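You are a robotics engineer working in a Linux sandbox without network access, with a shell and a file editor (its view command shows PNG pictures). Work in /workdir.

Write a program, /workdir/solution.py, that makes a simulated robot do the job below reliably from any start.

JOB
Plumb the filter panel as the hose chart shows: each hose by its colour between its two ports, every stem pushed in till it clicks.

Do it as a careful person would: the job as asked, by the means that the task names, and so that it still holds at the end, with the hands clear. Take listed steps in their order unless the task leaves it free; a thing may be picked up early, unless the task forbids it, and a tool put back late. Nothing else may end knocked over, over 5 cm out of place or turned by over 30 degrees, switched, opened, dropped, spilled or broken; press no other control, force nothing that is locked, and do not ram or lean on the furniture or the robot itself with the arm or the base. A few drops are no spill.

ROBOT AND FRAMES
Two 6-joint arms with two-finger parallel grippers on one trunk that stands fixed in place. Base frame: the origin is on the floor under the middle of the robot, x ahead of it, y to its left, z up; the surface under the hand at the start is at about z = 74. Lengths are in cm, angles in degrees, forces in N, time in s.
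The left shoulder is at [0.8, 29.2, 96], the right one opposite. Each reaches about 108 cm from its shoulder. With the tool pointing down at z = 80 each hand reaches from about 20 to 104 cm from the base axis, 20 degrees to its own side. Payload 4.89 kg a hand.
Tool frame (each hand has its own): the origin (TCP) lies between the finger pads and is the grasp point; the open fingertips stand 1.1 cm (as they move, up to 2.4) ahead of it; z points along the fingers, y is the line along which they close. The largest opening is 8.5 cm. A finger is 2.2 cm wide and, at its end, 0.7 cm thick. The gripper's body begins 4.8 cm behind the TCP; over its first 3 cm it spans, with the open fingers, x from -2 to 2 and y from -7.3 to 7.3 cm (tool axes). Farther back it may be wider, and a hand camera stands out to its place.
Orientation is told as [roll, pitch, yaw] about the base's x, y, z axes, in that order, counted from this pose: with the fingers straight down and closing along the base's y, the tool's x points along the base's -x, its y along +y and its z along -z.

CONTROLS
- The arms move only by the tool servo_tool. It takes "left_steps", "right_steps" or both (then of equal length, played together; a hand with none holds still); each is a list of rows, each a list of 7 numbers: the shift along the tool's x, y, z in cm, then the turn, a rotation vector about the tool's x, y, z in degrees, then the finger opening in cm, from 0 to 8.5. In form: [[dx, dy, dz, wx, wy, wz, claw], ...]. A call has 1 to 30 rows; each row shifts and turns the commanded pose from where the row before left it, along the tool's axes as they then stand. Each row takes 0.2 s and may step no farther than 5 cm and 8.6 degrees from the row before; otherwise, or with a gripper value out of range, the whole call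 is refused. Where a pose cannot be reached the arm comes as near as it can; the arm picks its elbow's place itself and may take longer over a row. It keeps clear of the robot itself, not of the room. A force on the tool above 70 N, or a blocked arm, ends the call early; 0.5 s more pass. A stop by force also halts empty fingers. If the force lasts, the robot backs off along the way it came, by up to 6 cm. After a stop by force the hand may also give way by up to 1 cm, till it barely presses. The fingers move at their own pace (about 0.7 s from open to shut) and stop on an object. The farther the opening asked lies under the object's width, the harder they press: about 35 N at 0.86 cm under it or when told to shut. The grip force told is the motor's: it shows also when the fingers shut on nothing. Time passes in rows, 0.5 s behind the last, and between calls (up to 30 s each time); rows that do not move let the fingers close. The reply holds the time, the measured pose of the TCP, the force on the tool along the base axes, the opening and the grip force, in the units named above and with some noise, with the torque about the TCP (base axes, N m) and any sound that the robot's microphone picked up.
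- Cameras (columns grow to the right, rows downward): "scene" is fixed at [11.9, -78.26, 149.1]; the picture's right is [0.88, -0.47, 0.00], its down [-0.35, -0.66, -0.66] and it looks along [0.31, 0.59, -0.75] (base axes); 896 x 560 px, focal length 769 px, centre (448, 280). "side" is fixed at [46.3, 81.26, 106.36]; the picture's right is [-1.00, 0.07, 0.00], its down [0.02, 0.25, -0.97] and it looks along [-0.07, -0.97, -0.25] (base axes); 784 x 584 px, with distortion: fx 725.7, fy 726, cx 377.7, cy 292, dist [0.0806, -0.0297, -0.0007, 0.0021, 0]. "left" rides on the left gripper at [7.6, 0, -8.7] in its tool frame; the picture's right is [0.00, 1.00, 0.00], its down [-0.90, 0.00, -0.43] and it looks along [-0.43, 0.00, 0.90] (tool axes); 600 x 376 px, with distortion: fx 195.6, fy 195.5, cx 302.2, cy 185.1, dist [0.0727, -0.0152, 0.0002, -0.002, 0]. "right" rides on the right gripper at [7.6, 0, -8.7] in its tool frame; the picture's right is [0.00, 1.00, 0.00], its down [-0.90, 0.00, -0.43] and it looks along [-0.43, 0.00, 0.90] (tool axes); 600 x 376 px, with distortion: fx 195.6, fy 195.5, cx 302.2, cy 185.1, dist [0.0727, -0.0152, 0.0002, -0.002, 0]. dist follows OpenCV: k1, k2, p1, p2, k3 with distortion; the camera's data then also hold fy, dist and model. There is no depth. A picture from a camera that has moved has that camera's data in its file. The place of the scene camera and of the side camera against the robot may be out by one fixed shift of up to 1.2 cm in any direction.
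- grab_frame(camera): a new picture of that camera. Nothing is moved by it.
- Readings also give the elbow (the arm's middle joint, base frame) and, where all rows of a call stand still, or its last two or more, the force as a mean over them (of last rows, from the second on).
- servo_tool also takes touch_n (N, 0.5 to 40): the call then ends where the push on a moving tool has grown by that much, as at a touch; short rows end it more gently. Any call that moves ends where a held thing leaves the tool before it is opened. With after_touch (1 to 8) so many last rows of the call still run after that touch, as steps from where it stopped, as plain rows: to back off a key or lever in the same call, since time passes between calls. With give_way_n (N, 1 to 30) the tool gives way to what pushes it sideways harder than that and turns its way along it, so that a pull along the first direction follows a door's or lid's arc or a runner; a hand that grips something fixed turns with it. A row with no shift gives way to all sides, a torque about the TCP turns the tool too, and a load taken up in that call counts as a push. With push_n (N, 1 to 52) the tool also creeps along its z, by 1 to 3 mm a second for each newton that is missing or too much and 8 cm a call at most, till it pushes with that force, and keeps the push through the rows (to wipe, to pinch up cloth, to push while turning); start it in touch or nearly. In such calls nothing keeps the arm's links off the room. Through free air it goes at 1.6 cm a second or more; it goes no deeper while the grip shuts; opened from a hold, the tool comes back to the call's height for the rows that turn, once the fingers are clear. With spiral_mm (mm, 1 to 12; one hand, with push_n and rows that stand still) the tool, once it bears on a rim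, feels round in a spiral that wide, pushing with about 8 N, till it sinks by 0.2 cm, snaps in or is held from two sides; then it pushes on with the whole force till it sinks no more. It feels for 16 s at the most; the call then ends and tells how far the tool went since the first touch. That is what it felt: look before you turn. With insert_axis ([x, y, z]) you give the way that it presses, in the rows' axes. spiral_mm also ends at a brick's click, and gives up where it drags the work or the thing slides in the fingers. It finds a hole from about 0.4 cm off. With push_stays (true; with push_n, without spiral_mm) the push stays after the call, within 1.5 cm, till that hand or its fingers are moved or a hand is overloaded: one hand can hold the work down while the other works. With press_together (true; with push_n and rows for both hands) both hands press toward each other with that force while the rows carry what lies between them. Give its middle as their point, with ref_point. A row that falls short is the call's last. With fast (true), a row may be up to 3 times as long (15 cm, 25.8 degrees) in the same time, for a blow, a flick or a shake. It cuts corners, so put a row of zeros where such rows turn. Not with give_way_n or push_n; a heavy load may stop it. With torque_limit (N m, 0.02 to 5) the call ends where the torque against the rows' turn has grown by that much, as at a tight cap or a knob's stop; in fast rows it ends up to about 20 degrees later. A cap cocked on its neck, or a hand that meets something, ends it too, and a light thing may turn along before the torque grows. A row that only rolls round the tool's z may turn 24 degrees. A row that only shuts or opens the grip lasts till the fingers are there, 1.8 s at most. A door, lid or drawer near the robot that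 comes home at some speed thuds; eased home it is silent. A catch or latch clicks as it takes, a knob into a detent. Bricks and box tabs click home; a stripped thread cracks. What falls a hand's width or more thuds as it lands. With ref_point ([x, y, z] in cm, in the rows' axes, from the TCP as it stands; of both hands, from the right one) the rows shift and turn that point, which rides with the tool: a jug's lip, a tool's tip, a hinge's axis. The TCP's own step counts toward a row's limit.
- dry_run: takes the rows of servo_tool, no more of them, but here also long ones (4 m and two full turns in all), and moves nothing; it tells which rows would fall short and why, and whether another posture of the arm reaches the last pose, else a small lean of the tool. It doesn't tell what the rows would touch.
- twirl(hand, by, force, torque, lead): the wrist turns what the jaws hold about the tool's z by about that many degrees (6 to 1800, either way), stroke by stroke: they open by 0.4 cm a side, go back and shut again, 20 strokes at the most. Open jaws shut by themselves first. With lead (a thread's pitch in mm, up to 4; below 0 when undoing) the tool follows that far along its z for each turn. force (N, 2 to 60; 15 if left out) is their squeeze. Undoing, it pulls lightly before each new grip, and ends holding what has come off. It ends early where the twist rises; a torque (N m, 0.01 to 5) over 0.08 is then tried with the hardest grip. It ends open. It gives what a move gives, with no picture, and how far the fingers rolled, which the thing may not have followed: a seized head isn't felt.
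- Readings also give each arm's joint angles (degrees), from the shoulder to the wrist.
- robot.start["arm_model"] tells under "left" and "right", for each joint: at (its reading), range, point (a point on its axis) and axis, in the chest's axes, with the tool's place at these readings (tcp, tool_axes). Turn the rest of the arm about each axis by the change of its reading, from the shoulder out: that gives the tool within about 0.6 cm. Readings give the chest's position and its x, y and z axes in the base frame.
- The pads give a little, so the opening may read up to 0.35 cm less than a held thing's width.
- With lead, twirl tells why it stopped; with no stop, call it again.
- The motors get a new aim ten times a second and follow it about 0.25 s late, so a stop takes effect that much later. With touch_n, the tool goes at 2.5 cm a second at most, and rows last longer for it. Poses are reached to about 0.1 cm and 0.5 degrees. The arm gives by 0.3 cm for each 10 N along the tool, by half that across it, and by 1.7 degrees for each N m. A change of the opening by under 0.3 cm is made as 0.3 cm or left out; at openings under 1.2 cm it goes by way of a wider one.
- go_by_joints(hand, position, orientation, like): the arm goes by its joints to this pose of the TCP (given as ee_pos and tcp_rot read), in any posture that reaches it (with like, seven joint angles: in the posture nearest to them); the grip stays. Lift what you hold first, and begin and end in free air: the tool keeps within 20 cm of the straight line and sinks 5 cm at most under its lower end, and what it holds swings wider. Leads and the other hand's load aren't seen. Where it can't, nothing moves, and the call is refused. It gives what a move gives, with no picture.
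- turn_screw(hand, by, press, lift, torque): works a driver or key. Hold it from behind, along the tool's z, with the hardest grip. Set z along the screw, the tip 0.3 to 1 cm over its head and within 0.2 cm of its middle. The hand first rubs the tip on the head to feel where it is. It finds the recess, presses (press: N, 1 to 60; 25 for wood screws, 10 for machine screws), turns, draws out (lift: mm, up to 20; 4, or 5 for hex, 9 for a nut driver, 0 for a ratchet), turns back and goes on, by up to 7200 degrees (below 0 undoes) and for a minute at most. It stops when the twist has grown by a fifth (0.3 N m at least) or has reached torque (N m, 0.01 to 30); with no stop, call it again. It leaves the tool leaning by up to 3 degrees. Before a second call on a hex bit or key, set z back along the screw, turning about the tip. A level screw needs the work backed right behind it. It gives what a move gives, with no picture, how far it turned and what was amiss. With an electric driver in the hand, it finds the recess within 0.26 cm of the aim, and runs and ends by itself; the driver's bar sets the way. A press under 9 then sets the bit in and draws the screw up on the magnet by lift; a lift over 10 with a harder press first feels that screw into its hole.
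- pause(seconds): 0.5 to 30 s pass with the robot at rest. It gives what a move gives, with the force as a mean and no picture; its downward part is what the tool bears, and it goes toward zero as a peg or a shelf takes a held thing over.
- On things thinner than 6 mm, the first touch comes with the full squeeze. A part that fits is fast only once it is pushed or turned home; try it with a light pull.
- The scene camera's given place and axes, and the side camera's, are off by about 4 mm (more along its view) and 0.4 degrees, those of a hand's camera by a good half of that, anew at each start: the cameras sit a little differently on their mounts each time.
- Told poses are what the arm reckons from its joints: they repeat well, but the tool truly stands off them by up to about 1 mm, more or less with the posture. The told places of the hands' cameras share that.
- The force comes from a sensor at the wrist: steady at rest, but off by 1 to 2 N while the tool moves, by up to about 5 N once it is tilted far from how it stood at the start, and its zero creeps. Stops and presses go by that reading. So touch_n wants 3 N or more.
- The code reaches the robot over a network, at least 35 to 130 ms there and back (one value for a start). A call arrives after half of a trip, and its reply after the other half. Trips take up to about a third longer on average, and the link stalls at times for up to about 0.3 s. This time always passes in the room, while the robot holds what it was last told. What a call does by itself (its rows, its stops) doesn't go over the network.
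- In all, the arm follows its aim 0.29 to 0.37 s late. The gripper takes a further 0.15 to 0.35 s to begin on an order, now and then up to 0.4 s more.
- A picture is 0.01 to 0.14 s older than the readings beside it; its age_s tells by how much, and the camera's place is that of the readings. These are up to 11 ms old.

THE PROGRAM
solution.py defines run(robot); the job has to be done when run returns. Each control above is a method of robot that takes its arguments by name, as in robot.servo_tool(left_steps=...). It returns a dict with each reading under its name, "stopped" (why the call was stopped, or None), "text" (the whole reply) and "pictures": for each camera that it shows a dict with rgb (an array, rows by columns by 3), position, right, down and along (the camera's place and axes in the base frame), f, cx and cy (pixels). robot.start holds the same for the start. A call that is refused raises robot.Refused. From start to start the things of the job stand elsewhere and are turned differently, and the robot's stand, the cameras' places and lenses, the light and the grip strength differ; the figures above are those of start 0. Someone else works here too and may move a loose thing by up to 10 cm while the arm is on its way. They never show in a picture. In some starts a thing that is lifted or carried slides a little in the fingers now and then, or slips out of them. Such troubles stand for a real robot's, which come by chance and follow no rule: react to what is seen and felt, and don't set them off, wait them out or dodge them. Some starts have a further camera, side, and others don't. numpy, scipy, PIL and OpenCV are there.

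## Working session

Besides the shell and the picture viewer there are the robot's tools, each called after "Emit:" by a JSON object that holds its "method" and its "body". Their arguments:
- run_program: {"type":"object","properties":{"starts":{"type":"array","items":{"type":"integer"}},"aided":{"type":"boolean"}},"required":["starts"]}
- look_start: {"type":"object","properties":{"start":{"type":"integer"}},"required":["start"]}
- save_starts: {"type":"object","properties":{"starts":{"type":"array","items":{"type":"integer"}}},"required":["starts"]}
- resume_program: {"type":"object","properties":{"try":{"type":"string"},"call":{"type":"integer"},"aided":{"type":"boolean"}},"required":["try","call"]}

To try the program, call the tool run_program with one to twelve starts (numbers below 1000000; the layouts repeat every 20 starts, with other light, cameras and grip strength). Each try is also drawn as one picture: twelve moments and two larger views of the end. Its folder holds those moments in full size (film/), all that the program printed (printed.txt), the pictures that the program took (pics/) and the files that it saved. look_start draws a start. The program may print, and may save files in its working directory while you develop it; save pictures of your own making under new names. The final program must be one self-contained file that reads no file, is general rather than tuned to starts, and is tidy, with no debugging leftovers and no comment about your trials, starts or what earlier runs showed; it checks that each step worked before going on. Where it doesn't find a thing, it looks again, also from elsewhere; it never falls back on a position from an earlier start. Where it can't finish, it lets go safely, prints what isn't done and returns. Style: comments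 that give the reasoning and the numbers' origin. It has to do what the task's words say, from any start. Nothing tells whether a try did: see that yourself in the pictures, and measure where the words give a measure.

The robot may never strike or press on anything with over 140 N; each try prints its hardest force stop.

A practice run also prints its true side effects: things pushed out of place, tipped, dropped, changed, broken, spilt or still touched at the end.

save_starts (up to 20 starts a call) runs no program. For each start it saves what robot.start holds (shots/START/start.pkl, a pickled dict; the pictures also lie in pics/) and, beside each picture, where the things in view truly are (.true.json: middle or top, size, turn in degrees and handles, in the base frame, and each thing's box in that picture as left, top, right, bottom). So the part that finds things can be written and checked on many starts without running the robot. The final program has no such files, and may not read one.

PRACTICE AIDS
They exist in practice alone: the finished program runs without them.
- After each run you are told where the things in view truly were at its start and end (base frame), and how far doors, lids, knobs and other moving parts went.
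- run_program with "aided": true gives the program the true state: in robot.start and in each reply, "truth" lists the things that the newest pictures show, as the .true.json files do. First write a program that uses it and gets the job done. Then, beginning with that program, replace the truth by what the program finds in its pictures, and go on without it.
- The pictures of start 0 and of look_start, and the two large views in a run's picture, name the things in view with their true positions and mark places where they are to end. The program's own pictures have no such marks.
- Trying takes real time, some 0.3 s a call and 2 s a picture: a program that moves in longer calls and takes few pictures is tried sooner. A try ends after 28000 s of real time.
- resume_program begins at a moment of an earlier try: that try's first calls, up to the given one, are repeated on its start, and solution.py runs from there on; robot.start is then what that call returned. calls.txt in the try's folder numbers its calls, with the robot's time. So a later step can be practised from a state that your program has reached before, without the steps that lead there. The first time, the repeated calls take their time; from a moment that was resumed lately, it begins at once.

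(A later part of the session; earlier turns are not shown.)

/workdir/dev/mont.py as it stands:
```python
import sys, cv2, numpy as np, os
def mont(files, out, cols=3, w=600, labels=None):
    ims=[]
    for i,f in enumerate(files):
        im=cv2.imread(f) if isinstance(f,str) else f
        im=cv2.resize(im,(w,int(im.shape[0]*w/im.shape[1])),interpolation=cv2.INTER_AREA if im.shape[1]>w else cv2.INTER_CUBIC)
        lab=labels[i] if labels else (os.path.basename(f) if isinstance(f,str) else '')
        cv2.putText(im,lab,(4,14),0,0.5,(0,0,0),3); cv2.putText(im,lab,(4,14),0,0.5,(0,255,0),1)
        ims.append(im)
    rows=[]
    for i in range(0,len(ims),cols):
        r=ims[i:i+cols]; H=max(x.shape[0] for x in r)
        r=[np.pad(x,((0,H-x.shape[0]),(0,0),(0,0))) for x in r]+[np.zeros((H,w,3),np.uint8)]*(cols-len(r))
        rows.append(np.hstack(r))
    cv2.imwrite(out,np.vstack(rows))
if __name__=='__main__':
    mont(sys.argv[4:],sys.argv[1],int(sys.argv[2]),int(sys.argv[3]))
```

```bash
cd /workdir && cat src/c_arm.py src/d_panel.py
```

```text
# -------------------------------------------------------------------------------------------------------------- arms
class Arm:
    """One arm with its gripper and camera. A pose is x, y, z, roll, pitch, yaw; the yaw is not wrapped, so that it
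    tells which way the last joint is wound."""

    def __init__(self, robot, name):
        self.robot, self.name = robot, name
        self.side = 1 if name == 'left' else -1
        self.mount = np.zeros(6)
        self.reading = robot.start
        self.opening = min(8.5, float(self.read('grip_width')))
        self.sounds = ''
        self.yaw = float(self.read('tcp_rot')[2])
        model, chest = robot.start['arm_model'][name], np.array(robot.start['chest axes'], float)
        self.used = [i for i, axis in enumerate(model['axis']) if np.any(axis)]
        self.joint_axes = unit(np.array(model['axis'])[self.used] @ chest)
        self.joint_points = np.array(model['point'])[self.used] @ chest + robot.start['chest position']
        self.model_joints = np.array(model['at'])[self.used]
        self.model_pose = self.pose
        # The arm keeps its posture if elbow and wrist stay clear of their straight positions.
        self.limits = np.array(model['range'], float)[self.used] + [4, -4]
        self.limits[2, 0], self.limits[4] = 14, (14, 166)

    def read(self, what):
        return np.array(self.reading[f'{self.name}_{what}'], float)

    @property
    def pose(self):
        roll, pitch, yaw = self.read('tcp_rot')
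        return np.r_[self.read('ee_pos'), roll, pitch, self.yaw + wrapped(yaw - self.yaw)]

    # ---- kinematics
    def forward(self, joints):
        """For each row of joint angles: TCP, tool axes, and a point on each joint's axis with that axis."""
        turn, shift = np.tile(np.eye(3), (len(joints), 1, 1)), np.zeros((len(joints), 3))
        points, axes = [], []
        for point, axis, angle in zip(self.joint_points, self.joint_axes, np.radians(joints - self.model_joints).T):
            points.append(turn @ point + shift)
            axes.append(turn @ axis)
            step = Rotation.from_rotvec(axes[-1] * angle[:, None]).as_matrix()
            turn, shift = step @ turn, np.einsum('nij,nj->ni', step, shift - points[-1]) + points[-1]
        return (turn @ self.model_pose[:3] + shift, turn @ tool_axes(self.model_pose[3:]),
                np.stack(points, 1), np.stack(axes, 1))

    def inverse(self, poses):
        """Joint angles for each pose in the arm's usual posture, and whether the arm gets there (damped Newton)."""
        poses = np.atleast_2d(poses)
        goal_axes = tool_axes(poses[:, 3:])
        joints = np.tile(self.model_joints, (len(poses), 1))
        base = self.joint_points[0]
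        swing = azimuth(poses[:, :3] - 24 * goal_axes[:, :, 2] - base) - azimuth(self.model_pose[:3] - base)
        joints[:, 0] -= self.side * wrapped(swing)
        joints[:, 5] += self.side * (poses[:, 5] - self.model_pose[5] - wrapped(swing))
        for _ in range(14):
            tcp, axes, points, lines = self.forward(joints)
            error = np.c_[poses[:, :3] - tcp, 30 * Rotation.from_matrix(goal_axes @ axes.transpose(0, 2, 1)).as_rotvec()]
            if np.abs(error).max() < 0.02:
                break
            jacobian = np.concatenate([np.cross(lines, tcp[:, None] - points), 30 * lines], 2)
            step = np.linalg.solve(jacobian @ jacobian.transpose(0, 2, 1) + np.eye(6), jacobian @ error[..., None])
            joints += np.degrees(step[..., 0] / np.maximum(1, np.abs(step).max(1) / 0.4))
        inside = np.all((joints >= self.limits[:, 0]) & (joints <= self.limits[:, 1]), 1)
        return joints, inside & (np.abs(error).max(1) < 0.1)

    # ---- motion
    @staticmethod
    def between(poses, pivot=np.zeros(3), step=4.5, turn=7.5):
        """The poses of the single rows that lead through the given poses; the pivot goes in straight lines."""
        path = []
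        for a, b in zip(poses[:-1], poses[1:]):
            swept = np.linalg.norm(b[3:] - a[3:]) + 0.5 * abs(b[3] - a[3])
            start, end = point_of(a, pivot), point_of(b, pivot)
            length = np.linalg.norm(end - start) + np.radians(swept) * np.linalg.norm(pivot)
            count = int(np.ceil(max(length / step, swept / turn, 1)))
            path += [pose_with(pivot, start + (end - start) * f, a[3:] + (b[3:] - a[3:]) * f)
                     for f in np.arange(1, count + 1) / count]

    def take_reading(self, reply):
        self.reading = reply
        self.yaw = self.pose[5]
        self.sounds += f" {reply.get('heard') or ''}"
        return reply

    def servo(self, rows, **options):
        rows = [[float(value) for value in row] + [float(self.opening)] for row in rows]
        return self.take_reading(self.robot.servo_tool(**{f'{self.name}_steps': rows}, **options))

    def follow(self, path, **options):
        """Play a path of poses. Returns why the robot stopped early, or None."""
        for first in range(0, len(path), 30):
            poses = np.vstack([self.pose, path[first:first + 30]])
            axes = tool_axes(poses[:, 3:])
            shifts = np.einsum('nji,nj->ni', axes[:-1], np.diff(poses[:, :3], axis=0))
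            turns = Rotation.from_matrix(axes[:-1].transpose(0, 2, 1) @ axes[1:]).as_rotvec(degrees=True)
            shifts /= np.maximum(1, np.linalg.norm(shifts, axis=1, keepdims=True) / 4.95)       # the limits of a row
            turns /= np.maximum(1, np.linalg.norm(turns, axis=1, keepdims=True) / 8.55)
            self.yaw = poses[-1, 5]
            stopped = self.servo(np.c_[shifts, turns], **options)['stopped']
            if stopped:
                return stopped
        return None

    def move(self, *poses, pivot=np.zeros(3), step=4.5, turn=7.5, **options):
        return self.follow(self.between([self.pose, *poses], pivot, step, turn), **options)

    def grip(self, opening):
        """Set the fingers and return the width that they come to."""
        self.opening = opening
        self.servo([np.zeros(6)])
        return float(self.read('grip_width'))

    def look(self):
        return View(self.robot.grab_frame(camera=self.name)['pictures'][self.name], self.mount)


# --------------------------------------------------------------------------------------------------------- the panel
class Panel:
    """The panel's place (x, y, z of its frame's origin, and yaw)."""

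    def __init__(self, place):
        self.place = np.array(place, float)
        self.origin, self.yaw, self.axes = self.place[:3], self.place[3], about_z(self.place[3])
        self.table = self.origin[2] - PORT_HEIGHT

    def to_base(self, points):
        return np.asarray(points, float) @ self.axes.T + self.origin

    def to_panel(self, points):
        return (np.asarray(points, float) - self.origin) @ self.axes

    def port(self, name):
        return self.to_base([*PORTS[name], 0])


def bore_contrast(grey, step):
    """How much darker (log ratio) each spot of a top view is than the darkest part of a ring round it.

    An empty port is a dark bore of 0.33 cm radius in a flat top of 0.7 cm radius."""
    level = cv2.GaussianBlur(np.log(grey + 12), (0, 0), 0.12 / step)
    ring = [cv2.warpAffine(level, np.float32([[1, 0, x], [0, 1, y]]), level.shape[::-1], borderMode=cv2.BORDER_REPLICATE)
            for x, y, _ in heading(np.arange(0., 360, 45)) * 0.68 / step]
    return np.min(ring, 0) - level


def search_panel(view, height):
    """The place where the pattern of the ports fits a picture best, and the mean contrast of the bores there."""
    step = 0.15
    grid = level_grid([58, 0, height], (38, 50), step)
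    contrast = np.clip(bore_contrast(view.sample(view.rgb.mean(2, dtype=np.float32), grid), step), 0, 0.4)
    contrast = cv2.GaussianBlur(cv2.dilate(contrast, np.ones((5, 5))), (0, 0), 2)     # allows for the camera's error
    found = []
    for yaw in np.arange(-35., 36):
        offsets = np.round(PORT_GRID @ about_z(yaw).T / step).astype(int)
        score = sum(np.roll(contrast, (-i, -j), (0, 1)) for i, j, _ in offsets) / len(offsets)
        best = np.unravel_index(score.argmax(), score.shape)
        found.append((score[best], *grid[best], yaw))
    score, *place = max(found)
    return Panel(place), score


def find_bore(view, expected, reach):
    """The pixel of a port's bore within reach of the expected point, or None. Views flatter than 37 degrees and
    the rows that the fingers may cover are not used."""
    if not view.shows(expected) or unit(view.centre - expected)[2] < 0.6:
        return None
    step = 0.05
    grid = level_grid(expected, (reach + 1, reach + 1), step)
    grey = view.sample(view.rgb.mean(2, dtype=np.float32), grid)
    contrast = bore_contrast(grey, step) * (np.linalg.norm(grid - expected, axis=-1) < reach)
    darkest = np.unravel_index(contrast.argmax(), contrast.shape)
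    if contrast[darkest] < 0.15:
        return None
    middle = grid[darkest]
    for _ in range(3):
        radius = np.linalg.norm(grid - middle, axis=-1)
        rim = np.percentile(grey[(radius > 0.5) & (radius < 0.7)], 20)
        weight = np.clip(0.7 * rim + 0.3 * grey[darkest] - grey, 0, None) * (radius < 0.55)
        if not weight.any():
            return None
        middle = np.tensordot(weight, grid, 2) / weight.sum()
    return view.pixel(middle)


def fit_panel(pictures, panel, mount, free_mount):
    """Fit the panel's place, and if asked the camera's mount, to the bores seen in one hand's pictures.

    Returns panel, mount, the number of sightings that agree and their rms error in pixels."""
    spread = np.repeat([0.25, np.radians(0.25)], 3) * (1 if free_mount else 1e-3)      # the told mounting errors
    x = np.r_[mount, panel.place]
    for reach in (1.0, 0.6, 0.4):
        ports = Panel(x[6:]).to_base(PORT_GRID)
        seen = [[(i, pixel) for i, port in enumerate(ports) if (pixel := find_bore(View(p, x[:6]), port, reach)) is not None]
                for p in pictures]
        seen = [(p, [i for i, _ in s], np.array([pixel for _, pixel in s])) for p, s in zip(pictures, seen) if s]
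        if sum(len(indices) for _, indices, _ in seen) < 3:
            return panel, mount, 0, np.inf

        def errors(x):
            ports = Panel(x[6:]).to_base(PORT_GRID)
            return np.concatenate([View(p, x[:6]).pixel(ports[indices]) - pixels for p, indices, pixels in seen])

        x = least_squares(lambda x: np.r_[errors(x).ravel() / 0.4, (x[:6] - mount) / spread], x, loss='soft_l1',
                          x_scale=np.r_[spread, 1, 1, 1, 1]).x
    error = np.linalg.norm(errors(x), axis=1)
    good = error < 1.5
    return Panel(x[6:]), x[:6], int(good.sum()), float(np.sqrt(np.sum(error[good] ** 2) / max(good.sum(), 1)))
```

```bash
cd /workdir && cat src/e_room.py src/f_plugs.py src/g_hoses.py
```

```text
# ------------------------------------------------------------------------------------------- room for the hand to move
def gripper_spheres(opening):
    """The gripper as spheres (x, y, z, radius) in the tool frame, after the robot's description and its pictures."""
    half, tip = opening / 2, 2.4 - 1.3 * (opening / 8.5) ** 2
    side = [(x, half + 0.35, tip - back, 0.35) for x in (-0.75, 0.75) for back in (0.35, 1.4, 2.6)]
    side += [(0, half + 1.2, tip - 4.2, 1.2), (0, 0.6 * half + 3, -4, 1.4), (0, 0.2 * half + 4.9, -7, 1.6),
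             (0, 0.5 * half + 1, -4.5, 2), (-4.3, 1, -9.7, 1.3), (-4.3, 1, -11.5, 1.3)]
    middle = [(0, 0, -7.5, 3), (0, 0, -12.5, 3.9), (0, 0, -16, 4), (0, 0, -20, 4.2), (8.1, 0, -10, 1.8), (5.5, 0, -11.5, 1.5)]
    return np.array(side + [(x, -y, z, r) for x, y, z, r in side] + middle)


def arch(a, b):
    """Points along a hose whose ends rise from a and b: a half circle on two straight legs."""
    radius = np.linalg.norm(b - a) / 2
    leg = max((TUBE_LENGTH - np.pi * radius) / 2, 0)
    t = np.linspace(0, np.pi, 21)[:, None]
    bow = (a + b) / 2 + (a - b) / 2 * np.cos(t) + UP * (leg + radius * np.sin(t))
    return np.vstack([np.linspace(a, bow[0], 8), bow, np.linspace(bow[-1], b, 8)])


class Room:
    """What the hands must keep clear of."""

    def __init__(self):
        self.panel = None
        self.chart = None               # middle of its lower edge and yaw
        self.hoses = {}                 # name -> points along a hose that stands on the panel

    def distance(self, points):
        """From each point to the nearest obstacle."""
        table = self.panel.table if self.panel else NOMINAL_TABLE
        distance = np.minimum(points[..., 2] - table, box_distance(points, (-50, -60, 0), (16, 60, 81)))     # own stand
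        if self.panel is None:
            return np.minimum(distance, points[..., 2] - table - 22)
        local = self.panel.to_panel(points)
        plate = np.array([PLATE[0], PLATE[1], PLATE[2] - PORT_HEIGHT])
        distance = np.minimum(distance, box_distance(local, plate * [-1, -1, 2], plate))
        distance = np.minimum(distance, box_distance(local, (19, -26, -9), (40, 26, 19)))
        near = np.all(np.abs(local) < [22, 34, 26], -1)
        local, nearest = local[near], distance[near]
        for y, height, radius in ((12, -3.9, 2.1), (6, -3.9, 2.1), (0, -3.9, 2.3), (-6, -3.9, 2.1), (-12, -4.6, 1.4)):
            nearest = np.minimum(nearest, segment_distance(local, np.array([-5.8, y, height]), np.array([5.8, y, height])) - radius)
        posts = np.vstack([PORT_GRID - UP * depth for depth in np.arange(1, 6.1, 1)])
        nearest = np.minimum(nearest, cKDTree(posts).query(local)[0] - 1.15)
        if self.hoses:
            nearest = np.minimum(nearest, cKDTree(np.vstack(list(self.hoses.values()))).query(points[near])[0] - 0.5)
        distance[near] = nearest
        return distance

    def clearance(self, arm, poses, load=np.empty((0, 4)), opening=None):
        """For each pose, the least room round gripper, load, wrist and forearm; -99 where the arm cannot go."""
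        poses = np.atleast_2d(poses)
        joints, reached = arm.inverse(poses)
        spheres = np.vstack([gripper_spheres(arm.opening if opening is None else opening), load])
        centres = poses[:, None, :3] + spheres[:, :3] @ tool_axes(poses[:, 3:]).transpose(0, 2, 1)
        links = arm.forward(joints)[2]
        links = np.concatenate([links[:, 3:], (links[:, 2:3] + 3 * links[:, 3:4]) / 4, (links[:, 2:3] + links[:, 3:4]) / 2], 1)
        room = self.distance(np.concatenate([centres, links], 1)) - np.r_[spheres[:, 3], np.full(links.shape[1], 6.5)]
        return np.where(reached, room.min(1), -99.)

    def route(self, arm, goal, load=np.empty((0, 4)), pivot=np.zeros(3)):
        """Poses that lead to the goal: straight, or up, across and down, or by a stop nearer to the shoulder.

        Short routes win; each step with less than 3 cm of room costs extra. None if there is no way."""
        start = arm.pose
        routes = [[goal]]
        for height in [h for h in np.arange(84., 121, 6) if h > min(start[2], goal[2])]:
            rise, fall = (shifted(pose, UP * max(height - pose[2], 0)) for pose in (start, goal))
            stop = (rise + fall) / 2
            stop[:2] += 12 * unit([38, 20 * arm.side] - stop[:2])
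            routes += [[rise, fall, goal], [rise, goal], [fall, goal], [rise, stop, fall, goal], [stop, goal]]
        paths = [arm.between([start, *route], pivot) for route in routes]
        room = self.clearance(arm, np.vstack([start, goal, *paths]), load)
        needed = min(1., room[1] - 0.2, room[0] - 0.2 if room[0] > -99 else 1.)
        rooms = np.split(room[2:], np.cumsum([len(path) for path in paths])[:-1])
        costs = [len(r) + 2 * np.sum(np.maximum(3 - r, 0) ** 2) if r.min() >= max(needed, -50) else np.inf for r in rooms]
        return routes[int(np.argmin(costs))] if min(costs) < np.inf else None


# ---------------------------------------------------------------------------------------------------- finding plugs
class Plug:
    """A plug's middle and its axis, which points toward the stem's tip."""

    def __init__(self, colour, middle, axis, score=0.):
        self.colour, self.middle, self.axis, self.score = colour, np.array(middle, float), unit(axis), score
        self.tip, self.root = self.middle + self.axis * PLUG_LENGTH / 2, self.middle - self.axis * PLUG_LENGTH / 2
        self.body = self.root + self.axis * BODY_LENGTH / 2


# A plug's outline as points: place along the axis from its middle, place across it, the outward direction along and
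# across, the radius of the round end that an oblique view adds there, and the part that the point belongs to.
SIDES, ENDS, TUBE, STEM, COLLAR = range(5)
SHOULDER = PLUG_LENGTH / 2 - STEM_LENGTH
OUTLINE = np.array(
    [(s, side * BODY_RADIUS, 0, side, 0, SIDES) for s in (-1.75, -1.3, -0.8, -0.3, 0.15) for side in (-1, 1)]
    + [(s, side * 0.45, out, 0, 0.45, ENDS) for s, out in ((SHOULDER, 1), (-PLUG_LENGTH / 2, -1)) for side in (-1, 1)]
    + [(s, side * TUBE_RADIUS, 0, side, 0, TUBE) for s in (-2.7, -3.2) for side in (-1, 1)]
    + [(s, side * STEM_RADIUS, 0, side, 0, STEM) for s in (1.2, 1.7) for side in (-1, 1)]
    + [(PLUG_LENGTH / 2, 0, 1, 0, 0.25, STEM), (SHOULDER, 0, -1, 0, -0.2, COLLAR)])


def outline_contrast(views, colour, middles, axes, gap, last_row=FINGER_ROW):
    """For each guess of a plug's pose, the mean step in tint across each part of its outline, over the views that
    show it. The tint is sampled this gap inside and outside the edge."""
    along, across, out_along, out_across, rim, part = OUTLINE.T
    weights = (part[:, None] == np.arange(5)) / np.bincount(part.astype(int))
    total, count = np.zeros((len(middles), 5)), np.zeros((len(middles), 1))
    for view in views:
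        seen = view.shows(middles + 2 * axes, last_row) & view.shows(middles - 2 * axes, last_row)
        middle, axis = middles[seen, None], axes[seen, None]
        ray = unit(middle - view.centre)
        sideways = unit(np.cross(axis, ray))
        onward, slant = np.cross(ray, sideways), np.abs(np.sum(axis * ray, -1, keepdims=True))
        edge = middle + along[:, None] * axis + across[:, None] * sideways + (rim * out_along)[:, None] * slant * onward
        outward = gap * (out_along[:, None] * onward + out_across[:, None] * sideways)
        if seen.any():
            pairs = np.stack([edge - outward, edge + outward])
            inside, outside = np.concatenate([view.sample(view.tint(colour), pairs[:, :, part < STEM]),
                                              view.sample(view.tint('white'), pairs[:, :, part >= STEM])], 2)
            total[seen] += (inside - outside) @ weights
            count[seen] += 1
    return total / np.maximum(count, 1)


def plug_likeness(contrast):
    """About 1 for a plug in plain view. It is low unless the body's sides and ends, collar and tube are all there."""
    needed = np.min(contrast[:, [SIDES, ENDS, COLLAR, TUBE]] * [1, 1.3, 1.2, 2.5], 1)
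    return 0.5 * needed + contrast @ [0.1, 0.15, 0.05, 0.15, 0.05]


def fit_plug(views, guess, shift, turn, penalty=None, last_row=FINGER_ROW):
    """Move a plug to where its outline fits the views best (cross-entropy search from coarse edges to fine ones).

    shift and turn are the spreads of the search along and about the base's axes; penalty weighs unlikely poses."""
    random = np.random.default_rng(0)
    mean, spread = np.zeros(6), np.diag(np.r_[np.ones(3) * shift, np.ones(3) * np.radians(turn)] ** 2)
    for gap in np.r_[np.full(3, 0.32), np.linspace(0.3, 0.13, 9)]:
        guesses = random.multivariate_normal(mean, spread, 220)
        middles, axes = guess.middle + guesses[:, :3], Rotation.from_rotvec(guesses[:, 3:]).apply(guess.axis)
        score = outline_contrast(views, guess.colour, middles, axes, gap, last_row) @ [1, 0.3, 0.25, 0.4, 0.15]
        best = guesses[np.argsort(score - (penalty(middles, axes) if penalty else 0))[-30:]]
        mean, spread = best.mean(0), 0.25 * spread + np.cov(best.T)
    middle, axis = guess.middle + mean[:3], Rotation.from_rotvec(mean[3:]).apply(guess.axis)
    score = plug_likeness(outline_contrast(views, guess.colour, middle[None], axis[None], 0.32, last_row))[0]
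    return Plug(guess.colour, middle, axis, score)


def mean_seen(views, points, measure):
    """The mean of measure(view) over the views that show each point; 0 where none does."""
    seen = np.array([view.shows(points) for view in views])
    return np.sum(seen * np.array([measure(view) for view in views]), 0) / np.maximum(seen.sum(0), 1)


def search_plugs(views, colour, places, axes, penalty, most):
    """The plugs of a colour whose bodies are at some of the places with about one of the axes, best first.

    A patch of the colour as thick as a body, with something much whiter a stem's distance away, is worth a full test."""
    def thickness(view):
        width = 2 * BODY_RADIUS * view.focal[0] / np.median(np.linalg.norm(places - view.centre, axis=1))
        core = cv2.erode(cv2.GaussianBlur(view.tint(colour), (0, 0), width / 8), np.ones((max(int(width / 3), 1),) * 2))
        return np.minimum(view.sample(cv2.morphologyEx(core, cv2.MORPH_TOPHAT, np.ones((int(3.5 * width) | 1,) * 2)), places), 0.8)

    def stem_contrast(view):
        body, stem, tube = view.sample(view.tint('white'), bodies + np.array([0, 2.1, -2.1])[:, None, None] * axes)
        return np.minimum(stem - np.maximum(body, tube), 0.8)

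    thick = mean_seen(views, places, thickness)
    spots = np.argsort(-thick)[:min(np.sum(thick > 0.3), 12000)]
    if len(spots) == 0:
        return []
    bodies, thick, axes = np.repeat(places[spots], len(axes), 0), np.repeat(thick[spots], len(axes)), np.tile(axes, (len(spots), 1))
    promising = np.argsort(-mean_seen(views, bodies, stem_contrast) - thick)[:15000]
    bodies, axes = bodies[promising], axes[promising]
    middles = bodies + axes * STEM_LENGTH / 2
    score = plug_likeness(outline_contrast(views, colour, middles, axes, 0.32))
    plugs = []
    for _ in range(most):
        best = score.argmax()
        if score[best] < 0.3:
            break
        plug = fit_plug(views, Plug(colour, middles[best], axes[best]), 0.25, 7, penalty)
        score[np.linalg.norm(bodies - bodies[best], axis=1) < 1] = 0
        score[segment_distance(bodies, plug.root, plug.middle) < 1] = 0
        if plug.score > 0.3 and all(np.linalg.norm(plug.body - other.body) > 1.1 for other in plugs):
            plugs.append(plug)
    return sorted(plugs, key=lambda plug: -plug.score)


# ---------------------------------------------------------------------------------------------------- finding hoses
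HALF_STEPS = 24
TRACE_STEP = TUBE_LENGTH / 2 / HALF_STEPS


class Hose:
    """A loose hose: its plugs and the middle line of its tube from the first plug's root on."""

    def __init__(self, plugs, tube, score):
        self.plugs, self.tube, self.score, self.colour = plugs, tube, score, plugs[0].colour
        ends = [np.linspace(plug.tip, plug.root, 8) for plug in plugs]
        self.line = np.vstack([ends[0], tube] + [end[::-1] for end in ends[1:]])
        radii = [STEM_RADIUS] * 3 + [BODY_RADIUS] * 5
        self.radii = np.array(radii + [TUBE_RADIUS] * len(tube) + radii[::-1] * (len(plugs) - 1))
        self.turning = np.sum(wrapped(np.diff(azimuth(np.diff(tube, axis=0)))))     # to the left, from the first plug


def tube_likeness(views, colour, points, directions):
    total, count = np.zeros(len(points)), np.zeros(len(points))
    for view in views:
        sideways = unit(np.cross(directions, points - view.centre))
        tint = view.sample(view.streaks(colour), points + np.array([0, -0.2, 0.2, -0.65, 0.65])[:, None, None] * sideways)
        seen = view.shows(points)
        total += seen * np.minimum([0.4, 0.3, 0.3, -0.2, -0.2] @ tint, 1)
        count += seen
    return np.where(count > 0, total / np.maximum(count, 1), 0.2)


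def first_in_cell(coordinates, count):
    """Marks the first few rows that fall into each unit cell."""
    cells = np.round(coordinates) @ 257. ** np.arange(coordinates.shape[1])
    order = np.argsort(cells, kind='stable')
    marks = np.zeros(len(cells), bool)
    marks[order] = np.arange(len(cells)) - np.searchsorted(cells[order], cells[order]) < count
    return marks


def trace_half(views, plug, table):
    """Follow the tube from a plug to the hose's middle (beam search in space; it bends smoothly and lies low).

    Returns the likely paths, their last directions and their mean scores."""
    turns = np.radians([(a, b) for a in (-26, -16, -7, 0, 7, 16, 26) for b in (-9, 0, 9)])
    stiffness = turns ** 2 @ [0.8, 1.5]
    paths, directions, scores = plug.root[None, None], -plug.axis[None], np.zeros(1)
    for _ in range(HALF_STEPS):
        left = unit(np.cross(UP, directions))
        directions = unit(directions[:, None] + turns[:, :1] * left[:, None]
                          + turns[:, 1:] * np.cross(directions, left)[:, None]).reshape(-1, 3)
        points = np.repeat(paths[:, -1], len(turns), 0) + TRACE_STEP * directions
        height = points[:, 2] - table - TUBE_RADIUS
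        scores = ((scores[:, None] - stiffness).ravel() + tube_likeness(views, plug.colour, points, directions)
                  - 0.02 * np.clip(height, 0, 2) - np.maximum(-height, 0))
        kept = np.argsort(-scores)[:np.sum(scores > scores.max() - 5)]
        kept = kept[first_in_cell(np.c_[points / 0.35, directions / 0.25][kept], 1)]
        kept = kept[first_in_cell(np.c_[points / 2, directions][kept], 15)][:300]     # one branch must not crowd others out
        paths = np.concatenate([paths[kept // len(turns)], points[kept, None]], 1)
        directions, scores = directions[kept], scores[kept]
    return paths, directions, scores / HALF_STEPS


def search_hoses(views, colour, places, table):
    """The hoses of one colour that lie at some of the places: pairs of plugs whose traces meet head on."""
    def unrest(middles, axes):          # most plugs lie flat on the table, and none lies under it
        height = middles[:, 2] - 0.8 * axes[:, 2] - table - BODY_RADIUS
        return 0.1 * np.abs(height) + 0.5 * np.maximum(-height, 0) + 0.3 * np.abs(axes[:, 2])

    plugs = [plug for plug in search_plugs(views, colour, places, heading(np.arange(0., 360, 15)), unrest, 12) if plug.score > 0.5]
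    halves = [(plug, *trace_half(views, plug, table)) for plug in plugs]
    traced = []
    for (plug, paths, directions, scores), (other, others, backward, other_scores) in combinations(halves, 2):
        miss = np.linalg.norm(paths[:, None, -1] - others[:, -1], axis=-1) + angle_between(directions[:, None], -backward) / 60
        rating = np.where(miss < 1.6, (scores[:, None] + other_scores) / 2 - 0.1 * miss, 0)
        i, j = np.unravel_index(rating.argmax(), rating.shape)
        if rating[i, j] > 0.3:
            traced.append(Hose([plug, other], np.vstack([paths[i, :-1], (paths[i, -1] + others[j, -1]) / 2, others[j, -2::-1]]), rating[i, j]))
    hoses = []
    for hose in sorted(traced, key=lambda hose: -hose.score - 0.3 * min(plug.score for plug in hose.plugs)):
        if not any(plug in other.plugs for other in hoses for plug in hose.plugs):
            hoses.append(hose)
    return hoses
```

```bash
cd /workdir && cat dev/collect.py dev/data.py dev/t10.py; ls dev runs; nproc; free -g
```

```text
import pickle, time
def run(robot):
    L, R = Arm(robot, 'left'), Arm(robot, 'right'); room = Room()
    out = dict(start={k: v for k, v in robot.start.items()})
    def go(a, pose):
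        if room.clearance(a, pose)[0] < 1.5: return False
        r = room.route(a, pose)
        if r is None: print('no route'); return False
        s = a.move(*r)
        e = a.read('joint angles')[a.used] - a.inverse(pose)[0][0]
        if s or np.abs(e).max() > 3: print('odd', s, e.round(1), (a.pose - pose).round(2))
        return True
    park = lambda a: go(a, np.array([42, a.side * 58, 112, 0, 0, 0.]))
    park(R)
    go(L, camera_pose(np.array([54, 0, 81.]), 33, 8, 0))
    v = L.look(); out['first'] = v.picture
    panel, score = search_panel(v, 81.25); room.panel = panel
    for a in (L, R):
        pics = []
        for yaw in (-90, 0, 90)[::a.side]:
            c = [camera_pose(panel.to_base([0, y * a.side + yaw / 25, 0]), 24, p, panel.yaw + yaw) for y in (0, 5, 10, 15) for p in ((25, 5, -15) if yaw else (5, -15))]
            if any(go(a, p) for p in c): pics.append(a.look().picture)
        pa, a.mount, n, rms = fit_panel(pics, panel, a.mount, True)
        print(a.name, len(pics), pa.place.round(2), n, round(rms, 2))
        out[a.name] = dict(cal=pics, place=pa.place, mount=a.mount, survey=[])
        for x, y, d in [(3, 31, 38), (-12, 30, 28), (12, 30, 28), (0, 40, 28), (0, 24, 28)]:
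            if any(go(a, camera_pose(pa.to_base([x, a.side * y, -7]), d + e, 8, pa.yaw + 90 * a.side)) for e in (0, 4, 8, 12)): out[a.name]['survey'].append(a.look().picture)
        if a is L: park(L)
    pickle.dump(out, open('S.pkl', 'wb'))
from lib import *
import pickle, json, glob, time
from mont import mont
def load(i):
    d = pickle.load(open(f'/workdir/runs/{"011" if i < 10 else "012"}_start{i}/S.pkl', 'rb'))
    d['panel'] = Panel(np.r_[d['left']['place'][:2], 81.25, d['left']['place'][3]])
    for h in ('left', 'right'):
        d[h]['views'] = [View(p, d[h]['mount']) for p in d[h]['survey']]; d[h]['cviews'] = [View(p, d[h]['mount']) for p in d[h]['cal']]
    d['view'] = View(d['first'], d['left']['mount'])
    return d
def top(im): return np.ascontiguousarray(im[::-1, ::-1, ::-1])
def fake(d):
    class Rb: start = d['start']
    return Rb
from data import *
import sys
np.set_printoptions(linewidth=200,suppress=True)
def draw(P,V,H,sd,res=0.1):
    g=P.to_base(level_grid([0,sd*32,0.4-7.25],(34,19),res)); im=0;n=1e-6
    for v in V:
        m=v.shows(g)[...,None]; im=im+v.sample(v.rgb,g)*m.astype(float); n=n+m
    im=top((im/n).astype(np.uint8))
    def px(q): q=P.to_panel(q); return (int((sd*32+19-q[1])/res),int((34-q[0])/res))
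    for h in H:
        for q in h.line:
            z=np.clip((q[2]-P.table-0.3)/1.2,0,1); cv2.circle(im,px(q),2,(int(255*z),int(255*(1-z)),int(255*z)),-1)
    return im
if __name__=='__main__':
  ims=[];labs=[]
  for i in map(int,sys.argv[1:]):
    d=load(i); P=d['panel']
    for h,sd,cols in (('left',1,('red','yellow')),('right',-1,('blue','black'))):
        V=d[h]['views'][1:]; HH=[]
        g=P.to_base(np.concatenate([level_grid([0,sd*31,z-7.25],(36,20),0.3).reshape(-1,3) for z in (0.7,1.5)]))
        s=''
        for c in cols:
            t=time.time(); H=search_hoses(V,c,g,P.table); t=time.time()-t; HH+=H
            s+=f' | {c} {t:.1f}s '+' '.join(f'[{x.score:.2f} {min(p.score for p in x.plugs):.2f} L{(len(x.tube)-1)*.6:.1f} {x.turning:.0f}]' for x in H)
        print(i,s); ims.append(draw(P,V,HH,sd)); labs.append(f'{i}')
  mont(ims,'../v/a.png',6,330,labs)
dev:
base0.py
cal0.npy
collect.py
data.py
e1.py
e2.py
e3.py
e4.py
e5.py
e6.py
e7.py
lib.py
mont.py
pan0.py
t1.py
t10.py
t11.py
t12.py
t13.py
t2.py
t3.py
t4.py
t5.py
t6.py
t7.py
t8.py
t9.py
vis0.py

runs:
002_start0
003_start0
004_start0
005_start0
006_start0
007_start0
008_start0
009_start0
010_start1
010_start4
010_start7
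011_start0
011_start1
011_start2
011_start3
011_start4
011_start5
011_start6
011_start7
011_start8
011_start9
012_start10
012_start11
012_start12
012_start13
012_start14
012_start15
012_start16
012_start17
012_start18
012_start19
2
               total        used        free      shared  buff/cache   available
Mem:               3           0           3           0           0           3
Swap:              0           0           0
```

View /workdir/start0/pics/000_scene.png

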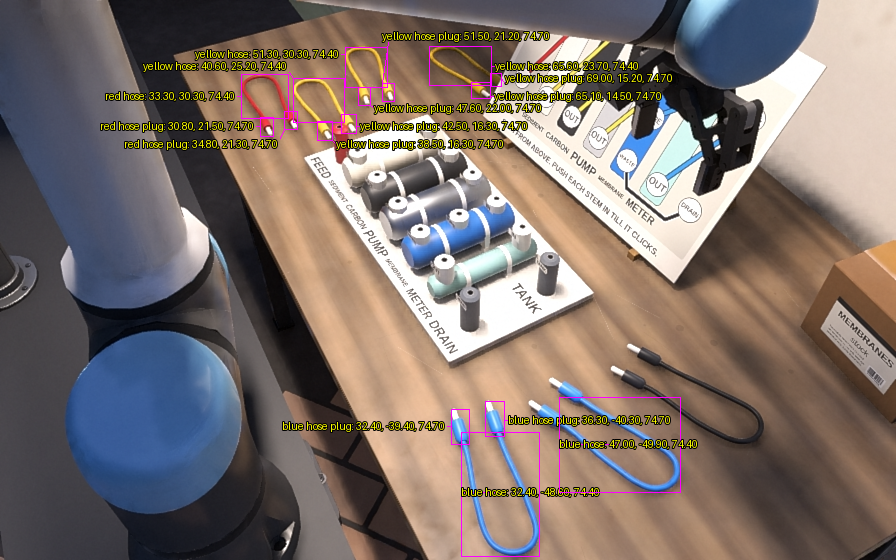

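```bash
cd /workdir && cat dev/e7.py; echo ------; cat dev/e6.py; echo -----; cat dev/mont.py; cat runs/008_start0/printed.txt | cut -c1-200 | head -60
```

```text
def run(robot):
    b = Bot(robot); h = 'left'; b.claw[h] = 0
    tip = np.array([0.9845, -0.019, 4.522]); ax = np.array([0.549, -0.007, 0.836])
    P = port(-5.6, 12) + [0.08, 0.03, 0]
    def state():
        robot.grab_frame(camera='left'); c, yaw, tilt = plugs(b, [5])[0]; p, R = b.pose(h)
        print('   plug', c, yaw, tilt, 'in hand', (R.T @ (np.array(c) - p)).round(2), 'pitch', b.last['left_tcp_rot'])
    for pitch, kw in [(-43, dict(spiral_mm=6)), (-24, dict(spiral_mm=6)), (-45, {}), (-18, dict(spiral_mm=6))]:
        print('---- ', pitch, kw)
        R2 = rot_of([0, pitch, 90])
        b.move(h, [(P + [0, 0, 0.4] - R2 @ tip, R2)], step=1); state()
        r = b.servo(h, [[0, 0, 0, 0, 0, 0, 0]] * (3 if kw else 15), push_n=26, insert_axis=list(R2.T @ -U), ref_point=list(tip), **kw); state()
        p, R = b.pose(h)
        b.move(h, [(p + U * 2.6, R)], step=0.3); state()
------
def axis_of(t):
    y, k = np.radians(t['yaw']), np.radians(t['tilt']); return y, k
def run(robot):
    b = Bot(robot); h = 'left'; b.claw[h] = 0
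    ax = np.array([0.549, -0.007, 0.836])
    b.move('right', [([45, -45, 105], rot_of([0, 0, 0]))])
    p, R = b.pose(h)
    b.grip(h, 3.0)
    b.move(h, [(p + U * 2, R), (p + U * 4 + [0, -7, 0], R)], step=2)
    b.pic('left'); b.pic('side'); print(plugs(b, [4, 5]))
    Rg = rot_of([0, -33, 0])
    b.move(h, [(p + [-12, -6, 5], rot_of([0, -33, 45])), (p + [-10, 1.7, 2], rot_of([0, -44, 0]))])
    b.pic('left'); b.pic('side'); print(plugs(b, [4, 5]))
    c = np.array(plugs(b, [4])[0][0])
    tip = np.array([0.9845, 0, 4.522]); a = unit([0.19, 0, -1]); Rg = rot_of([0, -44, 0]); print(Rg @ ax, a)
    g = c + a * 2.1 - Rg @ tip
    b.move(h, [(g - Rg[:, 2] * 4, Rg), (g, Rg)], step=1.5)
    b.pic('left'); b.pic('side'); print(plugs(b, [4, 5]))
    b.grip(h, 0)
    b.pic('left'); print(plugs(b, [4, 5]))
    R2 = rot_of([0, -33, 0]); P = port(5.6, 6) + [0.05, 0.05, 0]
    R3 = rot_of([0, -33, 90])
    b.move(h, [(port(-9, 12) + U * 2 - R2 @ tip, R2), (port(-7, 6) + U * 2 - rot_of([0, -33, 45]) @ tip, rot_of([0, -33, 45]))], step=2)
    b.pic('side'); b.pic('scene')
    b.move(h, [(port(0, 4) + U * 2 - R3 @ tip, R3), (P + U * 0.5 - R3 @ tip, R3)], step=2)
    b.pic('side'); b.pic('scene'); b.pic('left'); print(plugs(b, [4, 5]), P)
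    r = b.servo(h, [[0, 0, 0, 0, 0, 0, 0]] * 3, push_n=26, spiral_mm=6, insert_axis=list(ax), ref_point=list(tip)); print(r['text'][-300:])
    b.pic('left');  print(plugs(b, [4, 5]), P)
    p, R = b.pose(h)
    b.grip(h, 3.0)
    b.move(h, [(p + U * 2, R), (p + U * 4 + [0, -7, 0], R), (p + U * 20 + [0, -10, 0], R)], step=2)
    b.pic('side'); b.pic('scene'); b.pic('left'); print(plugs(b, [4, 5]), P)
-----
import sys, cv2, numpy as np, os
def mont(files, out, cols=3, w=600, labels=None):
    ims=[]
    for i,f in enumerate(files):
        im=cv2.imread(f) if isinstance(f,str) else f
        im=cv2.resize(im,(w,int(im.shape[0]*w/im.shape[1])),interpolation=cv2.INTER_AREA if im.shape[1]>w else cv2.INTER_CUBIC)
        lab=labels[i] if labels else (os.path.basename(f) if isinstance(f,str) else '')
        cv2.putText(im,lab,(4,14),0,0.5,(0,0,0),3); cv2.putText(im,lab,(4,14),0,0.5,(0,255,0),1)
        ims.append(im)
    rows=[]
    for i in range(0,len(ims),cols):
        r=ims[i:i+cols]; H=max(x.shape[0] for x in r)
        r=[np.pad(x,((0,H-x.shape[0]),(0,0),(0,0))) for x in r]+[np.zeros((H,w,3),np.uint8)]*(cols-len(r))
        rows.append(np.hstack(r))
    cv2.imwrite(out,np.vstack(rows))
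if __name__=='__main__':
    mont(sys.argv[4:],sys.argv[1],int(sys.argv[2]),int(sys.argv[3]))
right n=11 t=37.1 real=3.1 pos=[45.17, -44.97, 104.95] rot=[0.1, 0.3, 0.1] F=[-0.4, 0.1, -0.2] w=8.53 g=0.0 stop=None 
left n=1 t=39.2 real=1.6 pos=[38.53, 0.26, 84.0] rot=[-0.2, -33.4, 90.0] F=[-0.7, -1.0, 1.1] w=3.0 g=0.0 stop=None 
left n=5 t=41.0 real=1.3 pos=[38.38, -6.72, 87.58] rot=[-0.2, -33.4, 90.0] F=[-0.9, -0.1, 1.0] w=3.0 g=0.1 stop=None 
pic left real=0.6
pic side real=1.0
[([35.5, 2.0, 79.9], -87.0, 11), ([38.5, 1.9, 81.7], -88.0, 1)]
left n=12 t=44.6 real=1.4 pos=[28.58, 1.95, 86.06] rot=[-0.2, -44.0, 0.2] F=[-0.7, 0.3, 1.8] w=3.0 g=0.0 stop=None 
pic left real=1.0
pic side real=0.8
[([35.5, 2.0, 79.9], -87.0, 11), ([38.5, 1.9, 81.7], -88.0, 1)]
[ 0.18581685 -0.007      -0.98273552] [ 0.18666065  0.         -0.98242445]
left n=5 t=46.7 real=1.1 pos=[33.44, 2.01, 81.77] rot=[-0.3, -43.9, 0.3] F=[-0.7, 0.8, 2.0] w=3.0 g=0.0 stop=None 
pic left real=0.6
pic side real=0.8
[([35.5, 2.0, 79.9], -87.0, 11), ([38.5, 1.9, 81.7], -88.0, 1)]
left n=1 t=48.7 real=1.3 pos=[33.44, 2.02, 81.77] rot=[-0.3, -43.9, 0.3] F=[-0.5, 0.9, 2.3] w=1.43 g=34.8 stop=None 
pic left real=0.6
[([35.6, 2.0, 79.9], -87.0, 12), ([38.5, 1.9, 81.7], -88.0, 1)]
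left n=9 t=51.4 real=3.3 pos=[36.19, -5.36, 87.57] rot=[0.1, -33.0, 45.0] F=[-0.6, 0.7, 1.0] w=1.43 g=34.2 stop=None 
pic side real=1.1
pic scene real=0.7
left n=10 t=54.6 real=3.5 pos=[49.95, -5.18, 86.14] rot=[-0.1, -32.9, 89.8] F=[-1.6, -0.6, 1.0] w=1.43 g=34.9 stop=None 
pic side real=1.0
pic scene real=0.7
pic left real=0.6
[([50.0, -3.5, 83.9], 2.0, 1), ([38.5, 1.9, 81.7], -88.0, 1)] [49.95732134 -3.4996214  81.28      ]
left n=3 t=60.3 real=6.4 pos=[49.95, -5.26, 83.77] rot=[-0.6, -33.5, 90.0] F=[-0.3, -1.2, 2.9] w=1.43 g=34.8 stop=stopped in row 3 (left hand): it sank and bears again, or is held from two sides; the 
eft tool went since the first touch: [-0.01, 0.0, -1.3]
chest position: [0.01, -0.01, 96.02]
chest axes: [[1.0, 0.0, 0.0001], [0.0, 1.0, 0.0], [-0.0001, 0.0, 1.0]]
heard: snap
stopped in row 3 (left hand): it sank and bears again, or is held from two sides; the commanded pose is now the measured one
pic left real=0.8
[([50.0, -3.5, 81.7], 2.0, 0), ([38.6, 1.9, 81.7], -87.0, 1)] [49.95732134 -3.4996214  81.28      ]
left n=1 t=61.9 real=1.0 pos=[49.95, -5.26, 83.77] rot=[-0.6, -33.5, 90.0] F=[-0.9, -0.6, 1.0] w=3.0 g=0.0 stop=None 
left n=14 t=65.5 real=1.4 pos=[50.03, -15.3, 103.72] rot=[-0.6, -33.4, 90.0] F=[-0.7, -0.4, 1.0] w=3.0 g=0.2 stop=None 
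pic side real=1.0
pic scene real=0.6
pic left real=0.5
[([50.0, -3.5, 81.7], 2.0, 0), ([38.6, 1.9, 81.7], -87.0, 1)] [49.95732134 -3.4996214  81.28      ]
```

```bash
cd /workdir && ls -t v | head -30; cat dev/t7.py | head -60; ls runs/008_start0/pics
```

```text
b.png
a.png
m4.png
m3.png
m2.png
m1.png
m0.png
from data import *
d=load(11); S=View(d['start']['pictures']['scene']); V=d['left']['cviews'][0]; P=d['panel']
def pt(x,u,v):
    R=about_z(x[3]); t=np.radians(x[4]); u=np.asarray(u,float)[...,None]; v=np.asarray(v,float)[...,None]
    return x[:3]+u*R[:,1]+v*(R[:,0]*np.sin(t)+UP*np.cos(t))
def res(x):
    W,H=x[5:7]
    a=V.pixel(pt(x,np.linspace(-20,10,50),0*np.ones(50))); 
    return np.r_[S.pixel(pt(x,W/2,H))-(100,137),S.pixel(pt(x,W/2,0))-(208,345),S.pixel(pt(x,-W/2,0))-(377,263),V.pixel(pt(x,-W/2,0))-(480,286), np.interp(0,a[::-1,1],a[::-1,0])-468]
r=least_squares(res,[82,4,75,0,30,42,28]); x=r.x; print(x.round(2),r.fun.round(1))
U,Vv=np.meshgrid(np.arange(24,-24,-0.05),np.arange(32,-2,-0.05)); g=pt(x,U,Vv)
ims=[np.ascontiguousarray(v.sample(v.rgb,g)[...,::-1]) for v in (S,V,d['left']['cviews'][2],d['view'])]
for im in ims:
    for u in range(-20,21,5): cv2.line(im,(int((24-u)/.05),0),(int((24-u)/.05),999),(0,255,0),1)
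    for v in range(0,31,5): cv2.line(im,(0,int((32-v)/.05)),(999,int((32-v)/.05)),(0,255,0),1)
mont(ims,'../v/a.png',2,900)
037_left.json
037_left.png
038_side.json
038_side.png
041_left.json
041_left.png
042_side.json
042_side.png
044_left.json
044_left.png
045_side.json
045_side.png
047_left.json
047_left.png
050_side.json
050_side.png
051_scene.json
051_scene.png
053_side.json
053_side.png
054_scene.json
054_scene.png
055_left.json
055_left.png
058_left.json
058_left.png
062_side.json
062_side.png
063_scene.json
063_scene.png
064_left.json
064_left.png
```

```bash
cd /workdir/dev && python3 t7.py && python3 mont.py ../v/b.png 2 800 ../runs/008_start0/pics/062_side.png ../runs/008_start0/pics/063_scene.png ../runs/008_start0/pics/041_left.png ../runs/008_start0/pics/058_left.png
```

```text
[82.65  2.88 76.1   8.49 29.49 42.06 29.33] [ 0.   0.   0.2  0.3  0.1 -0.3 -0.1 -0.1  0.2]
```

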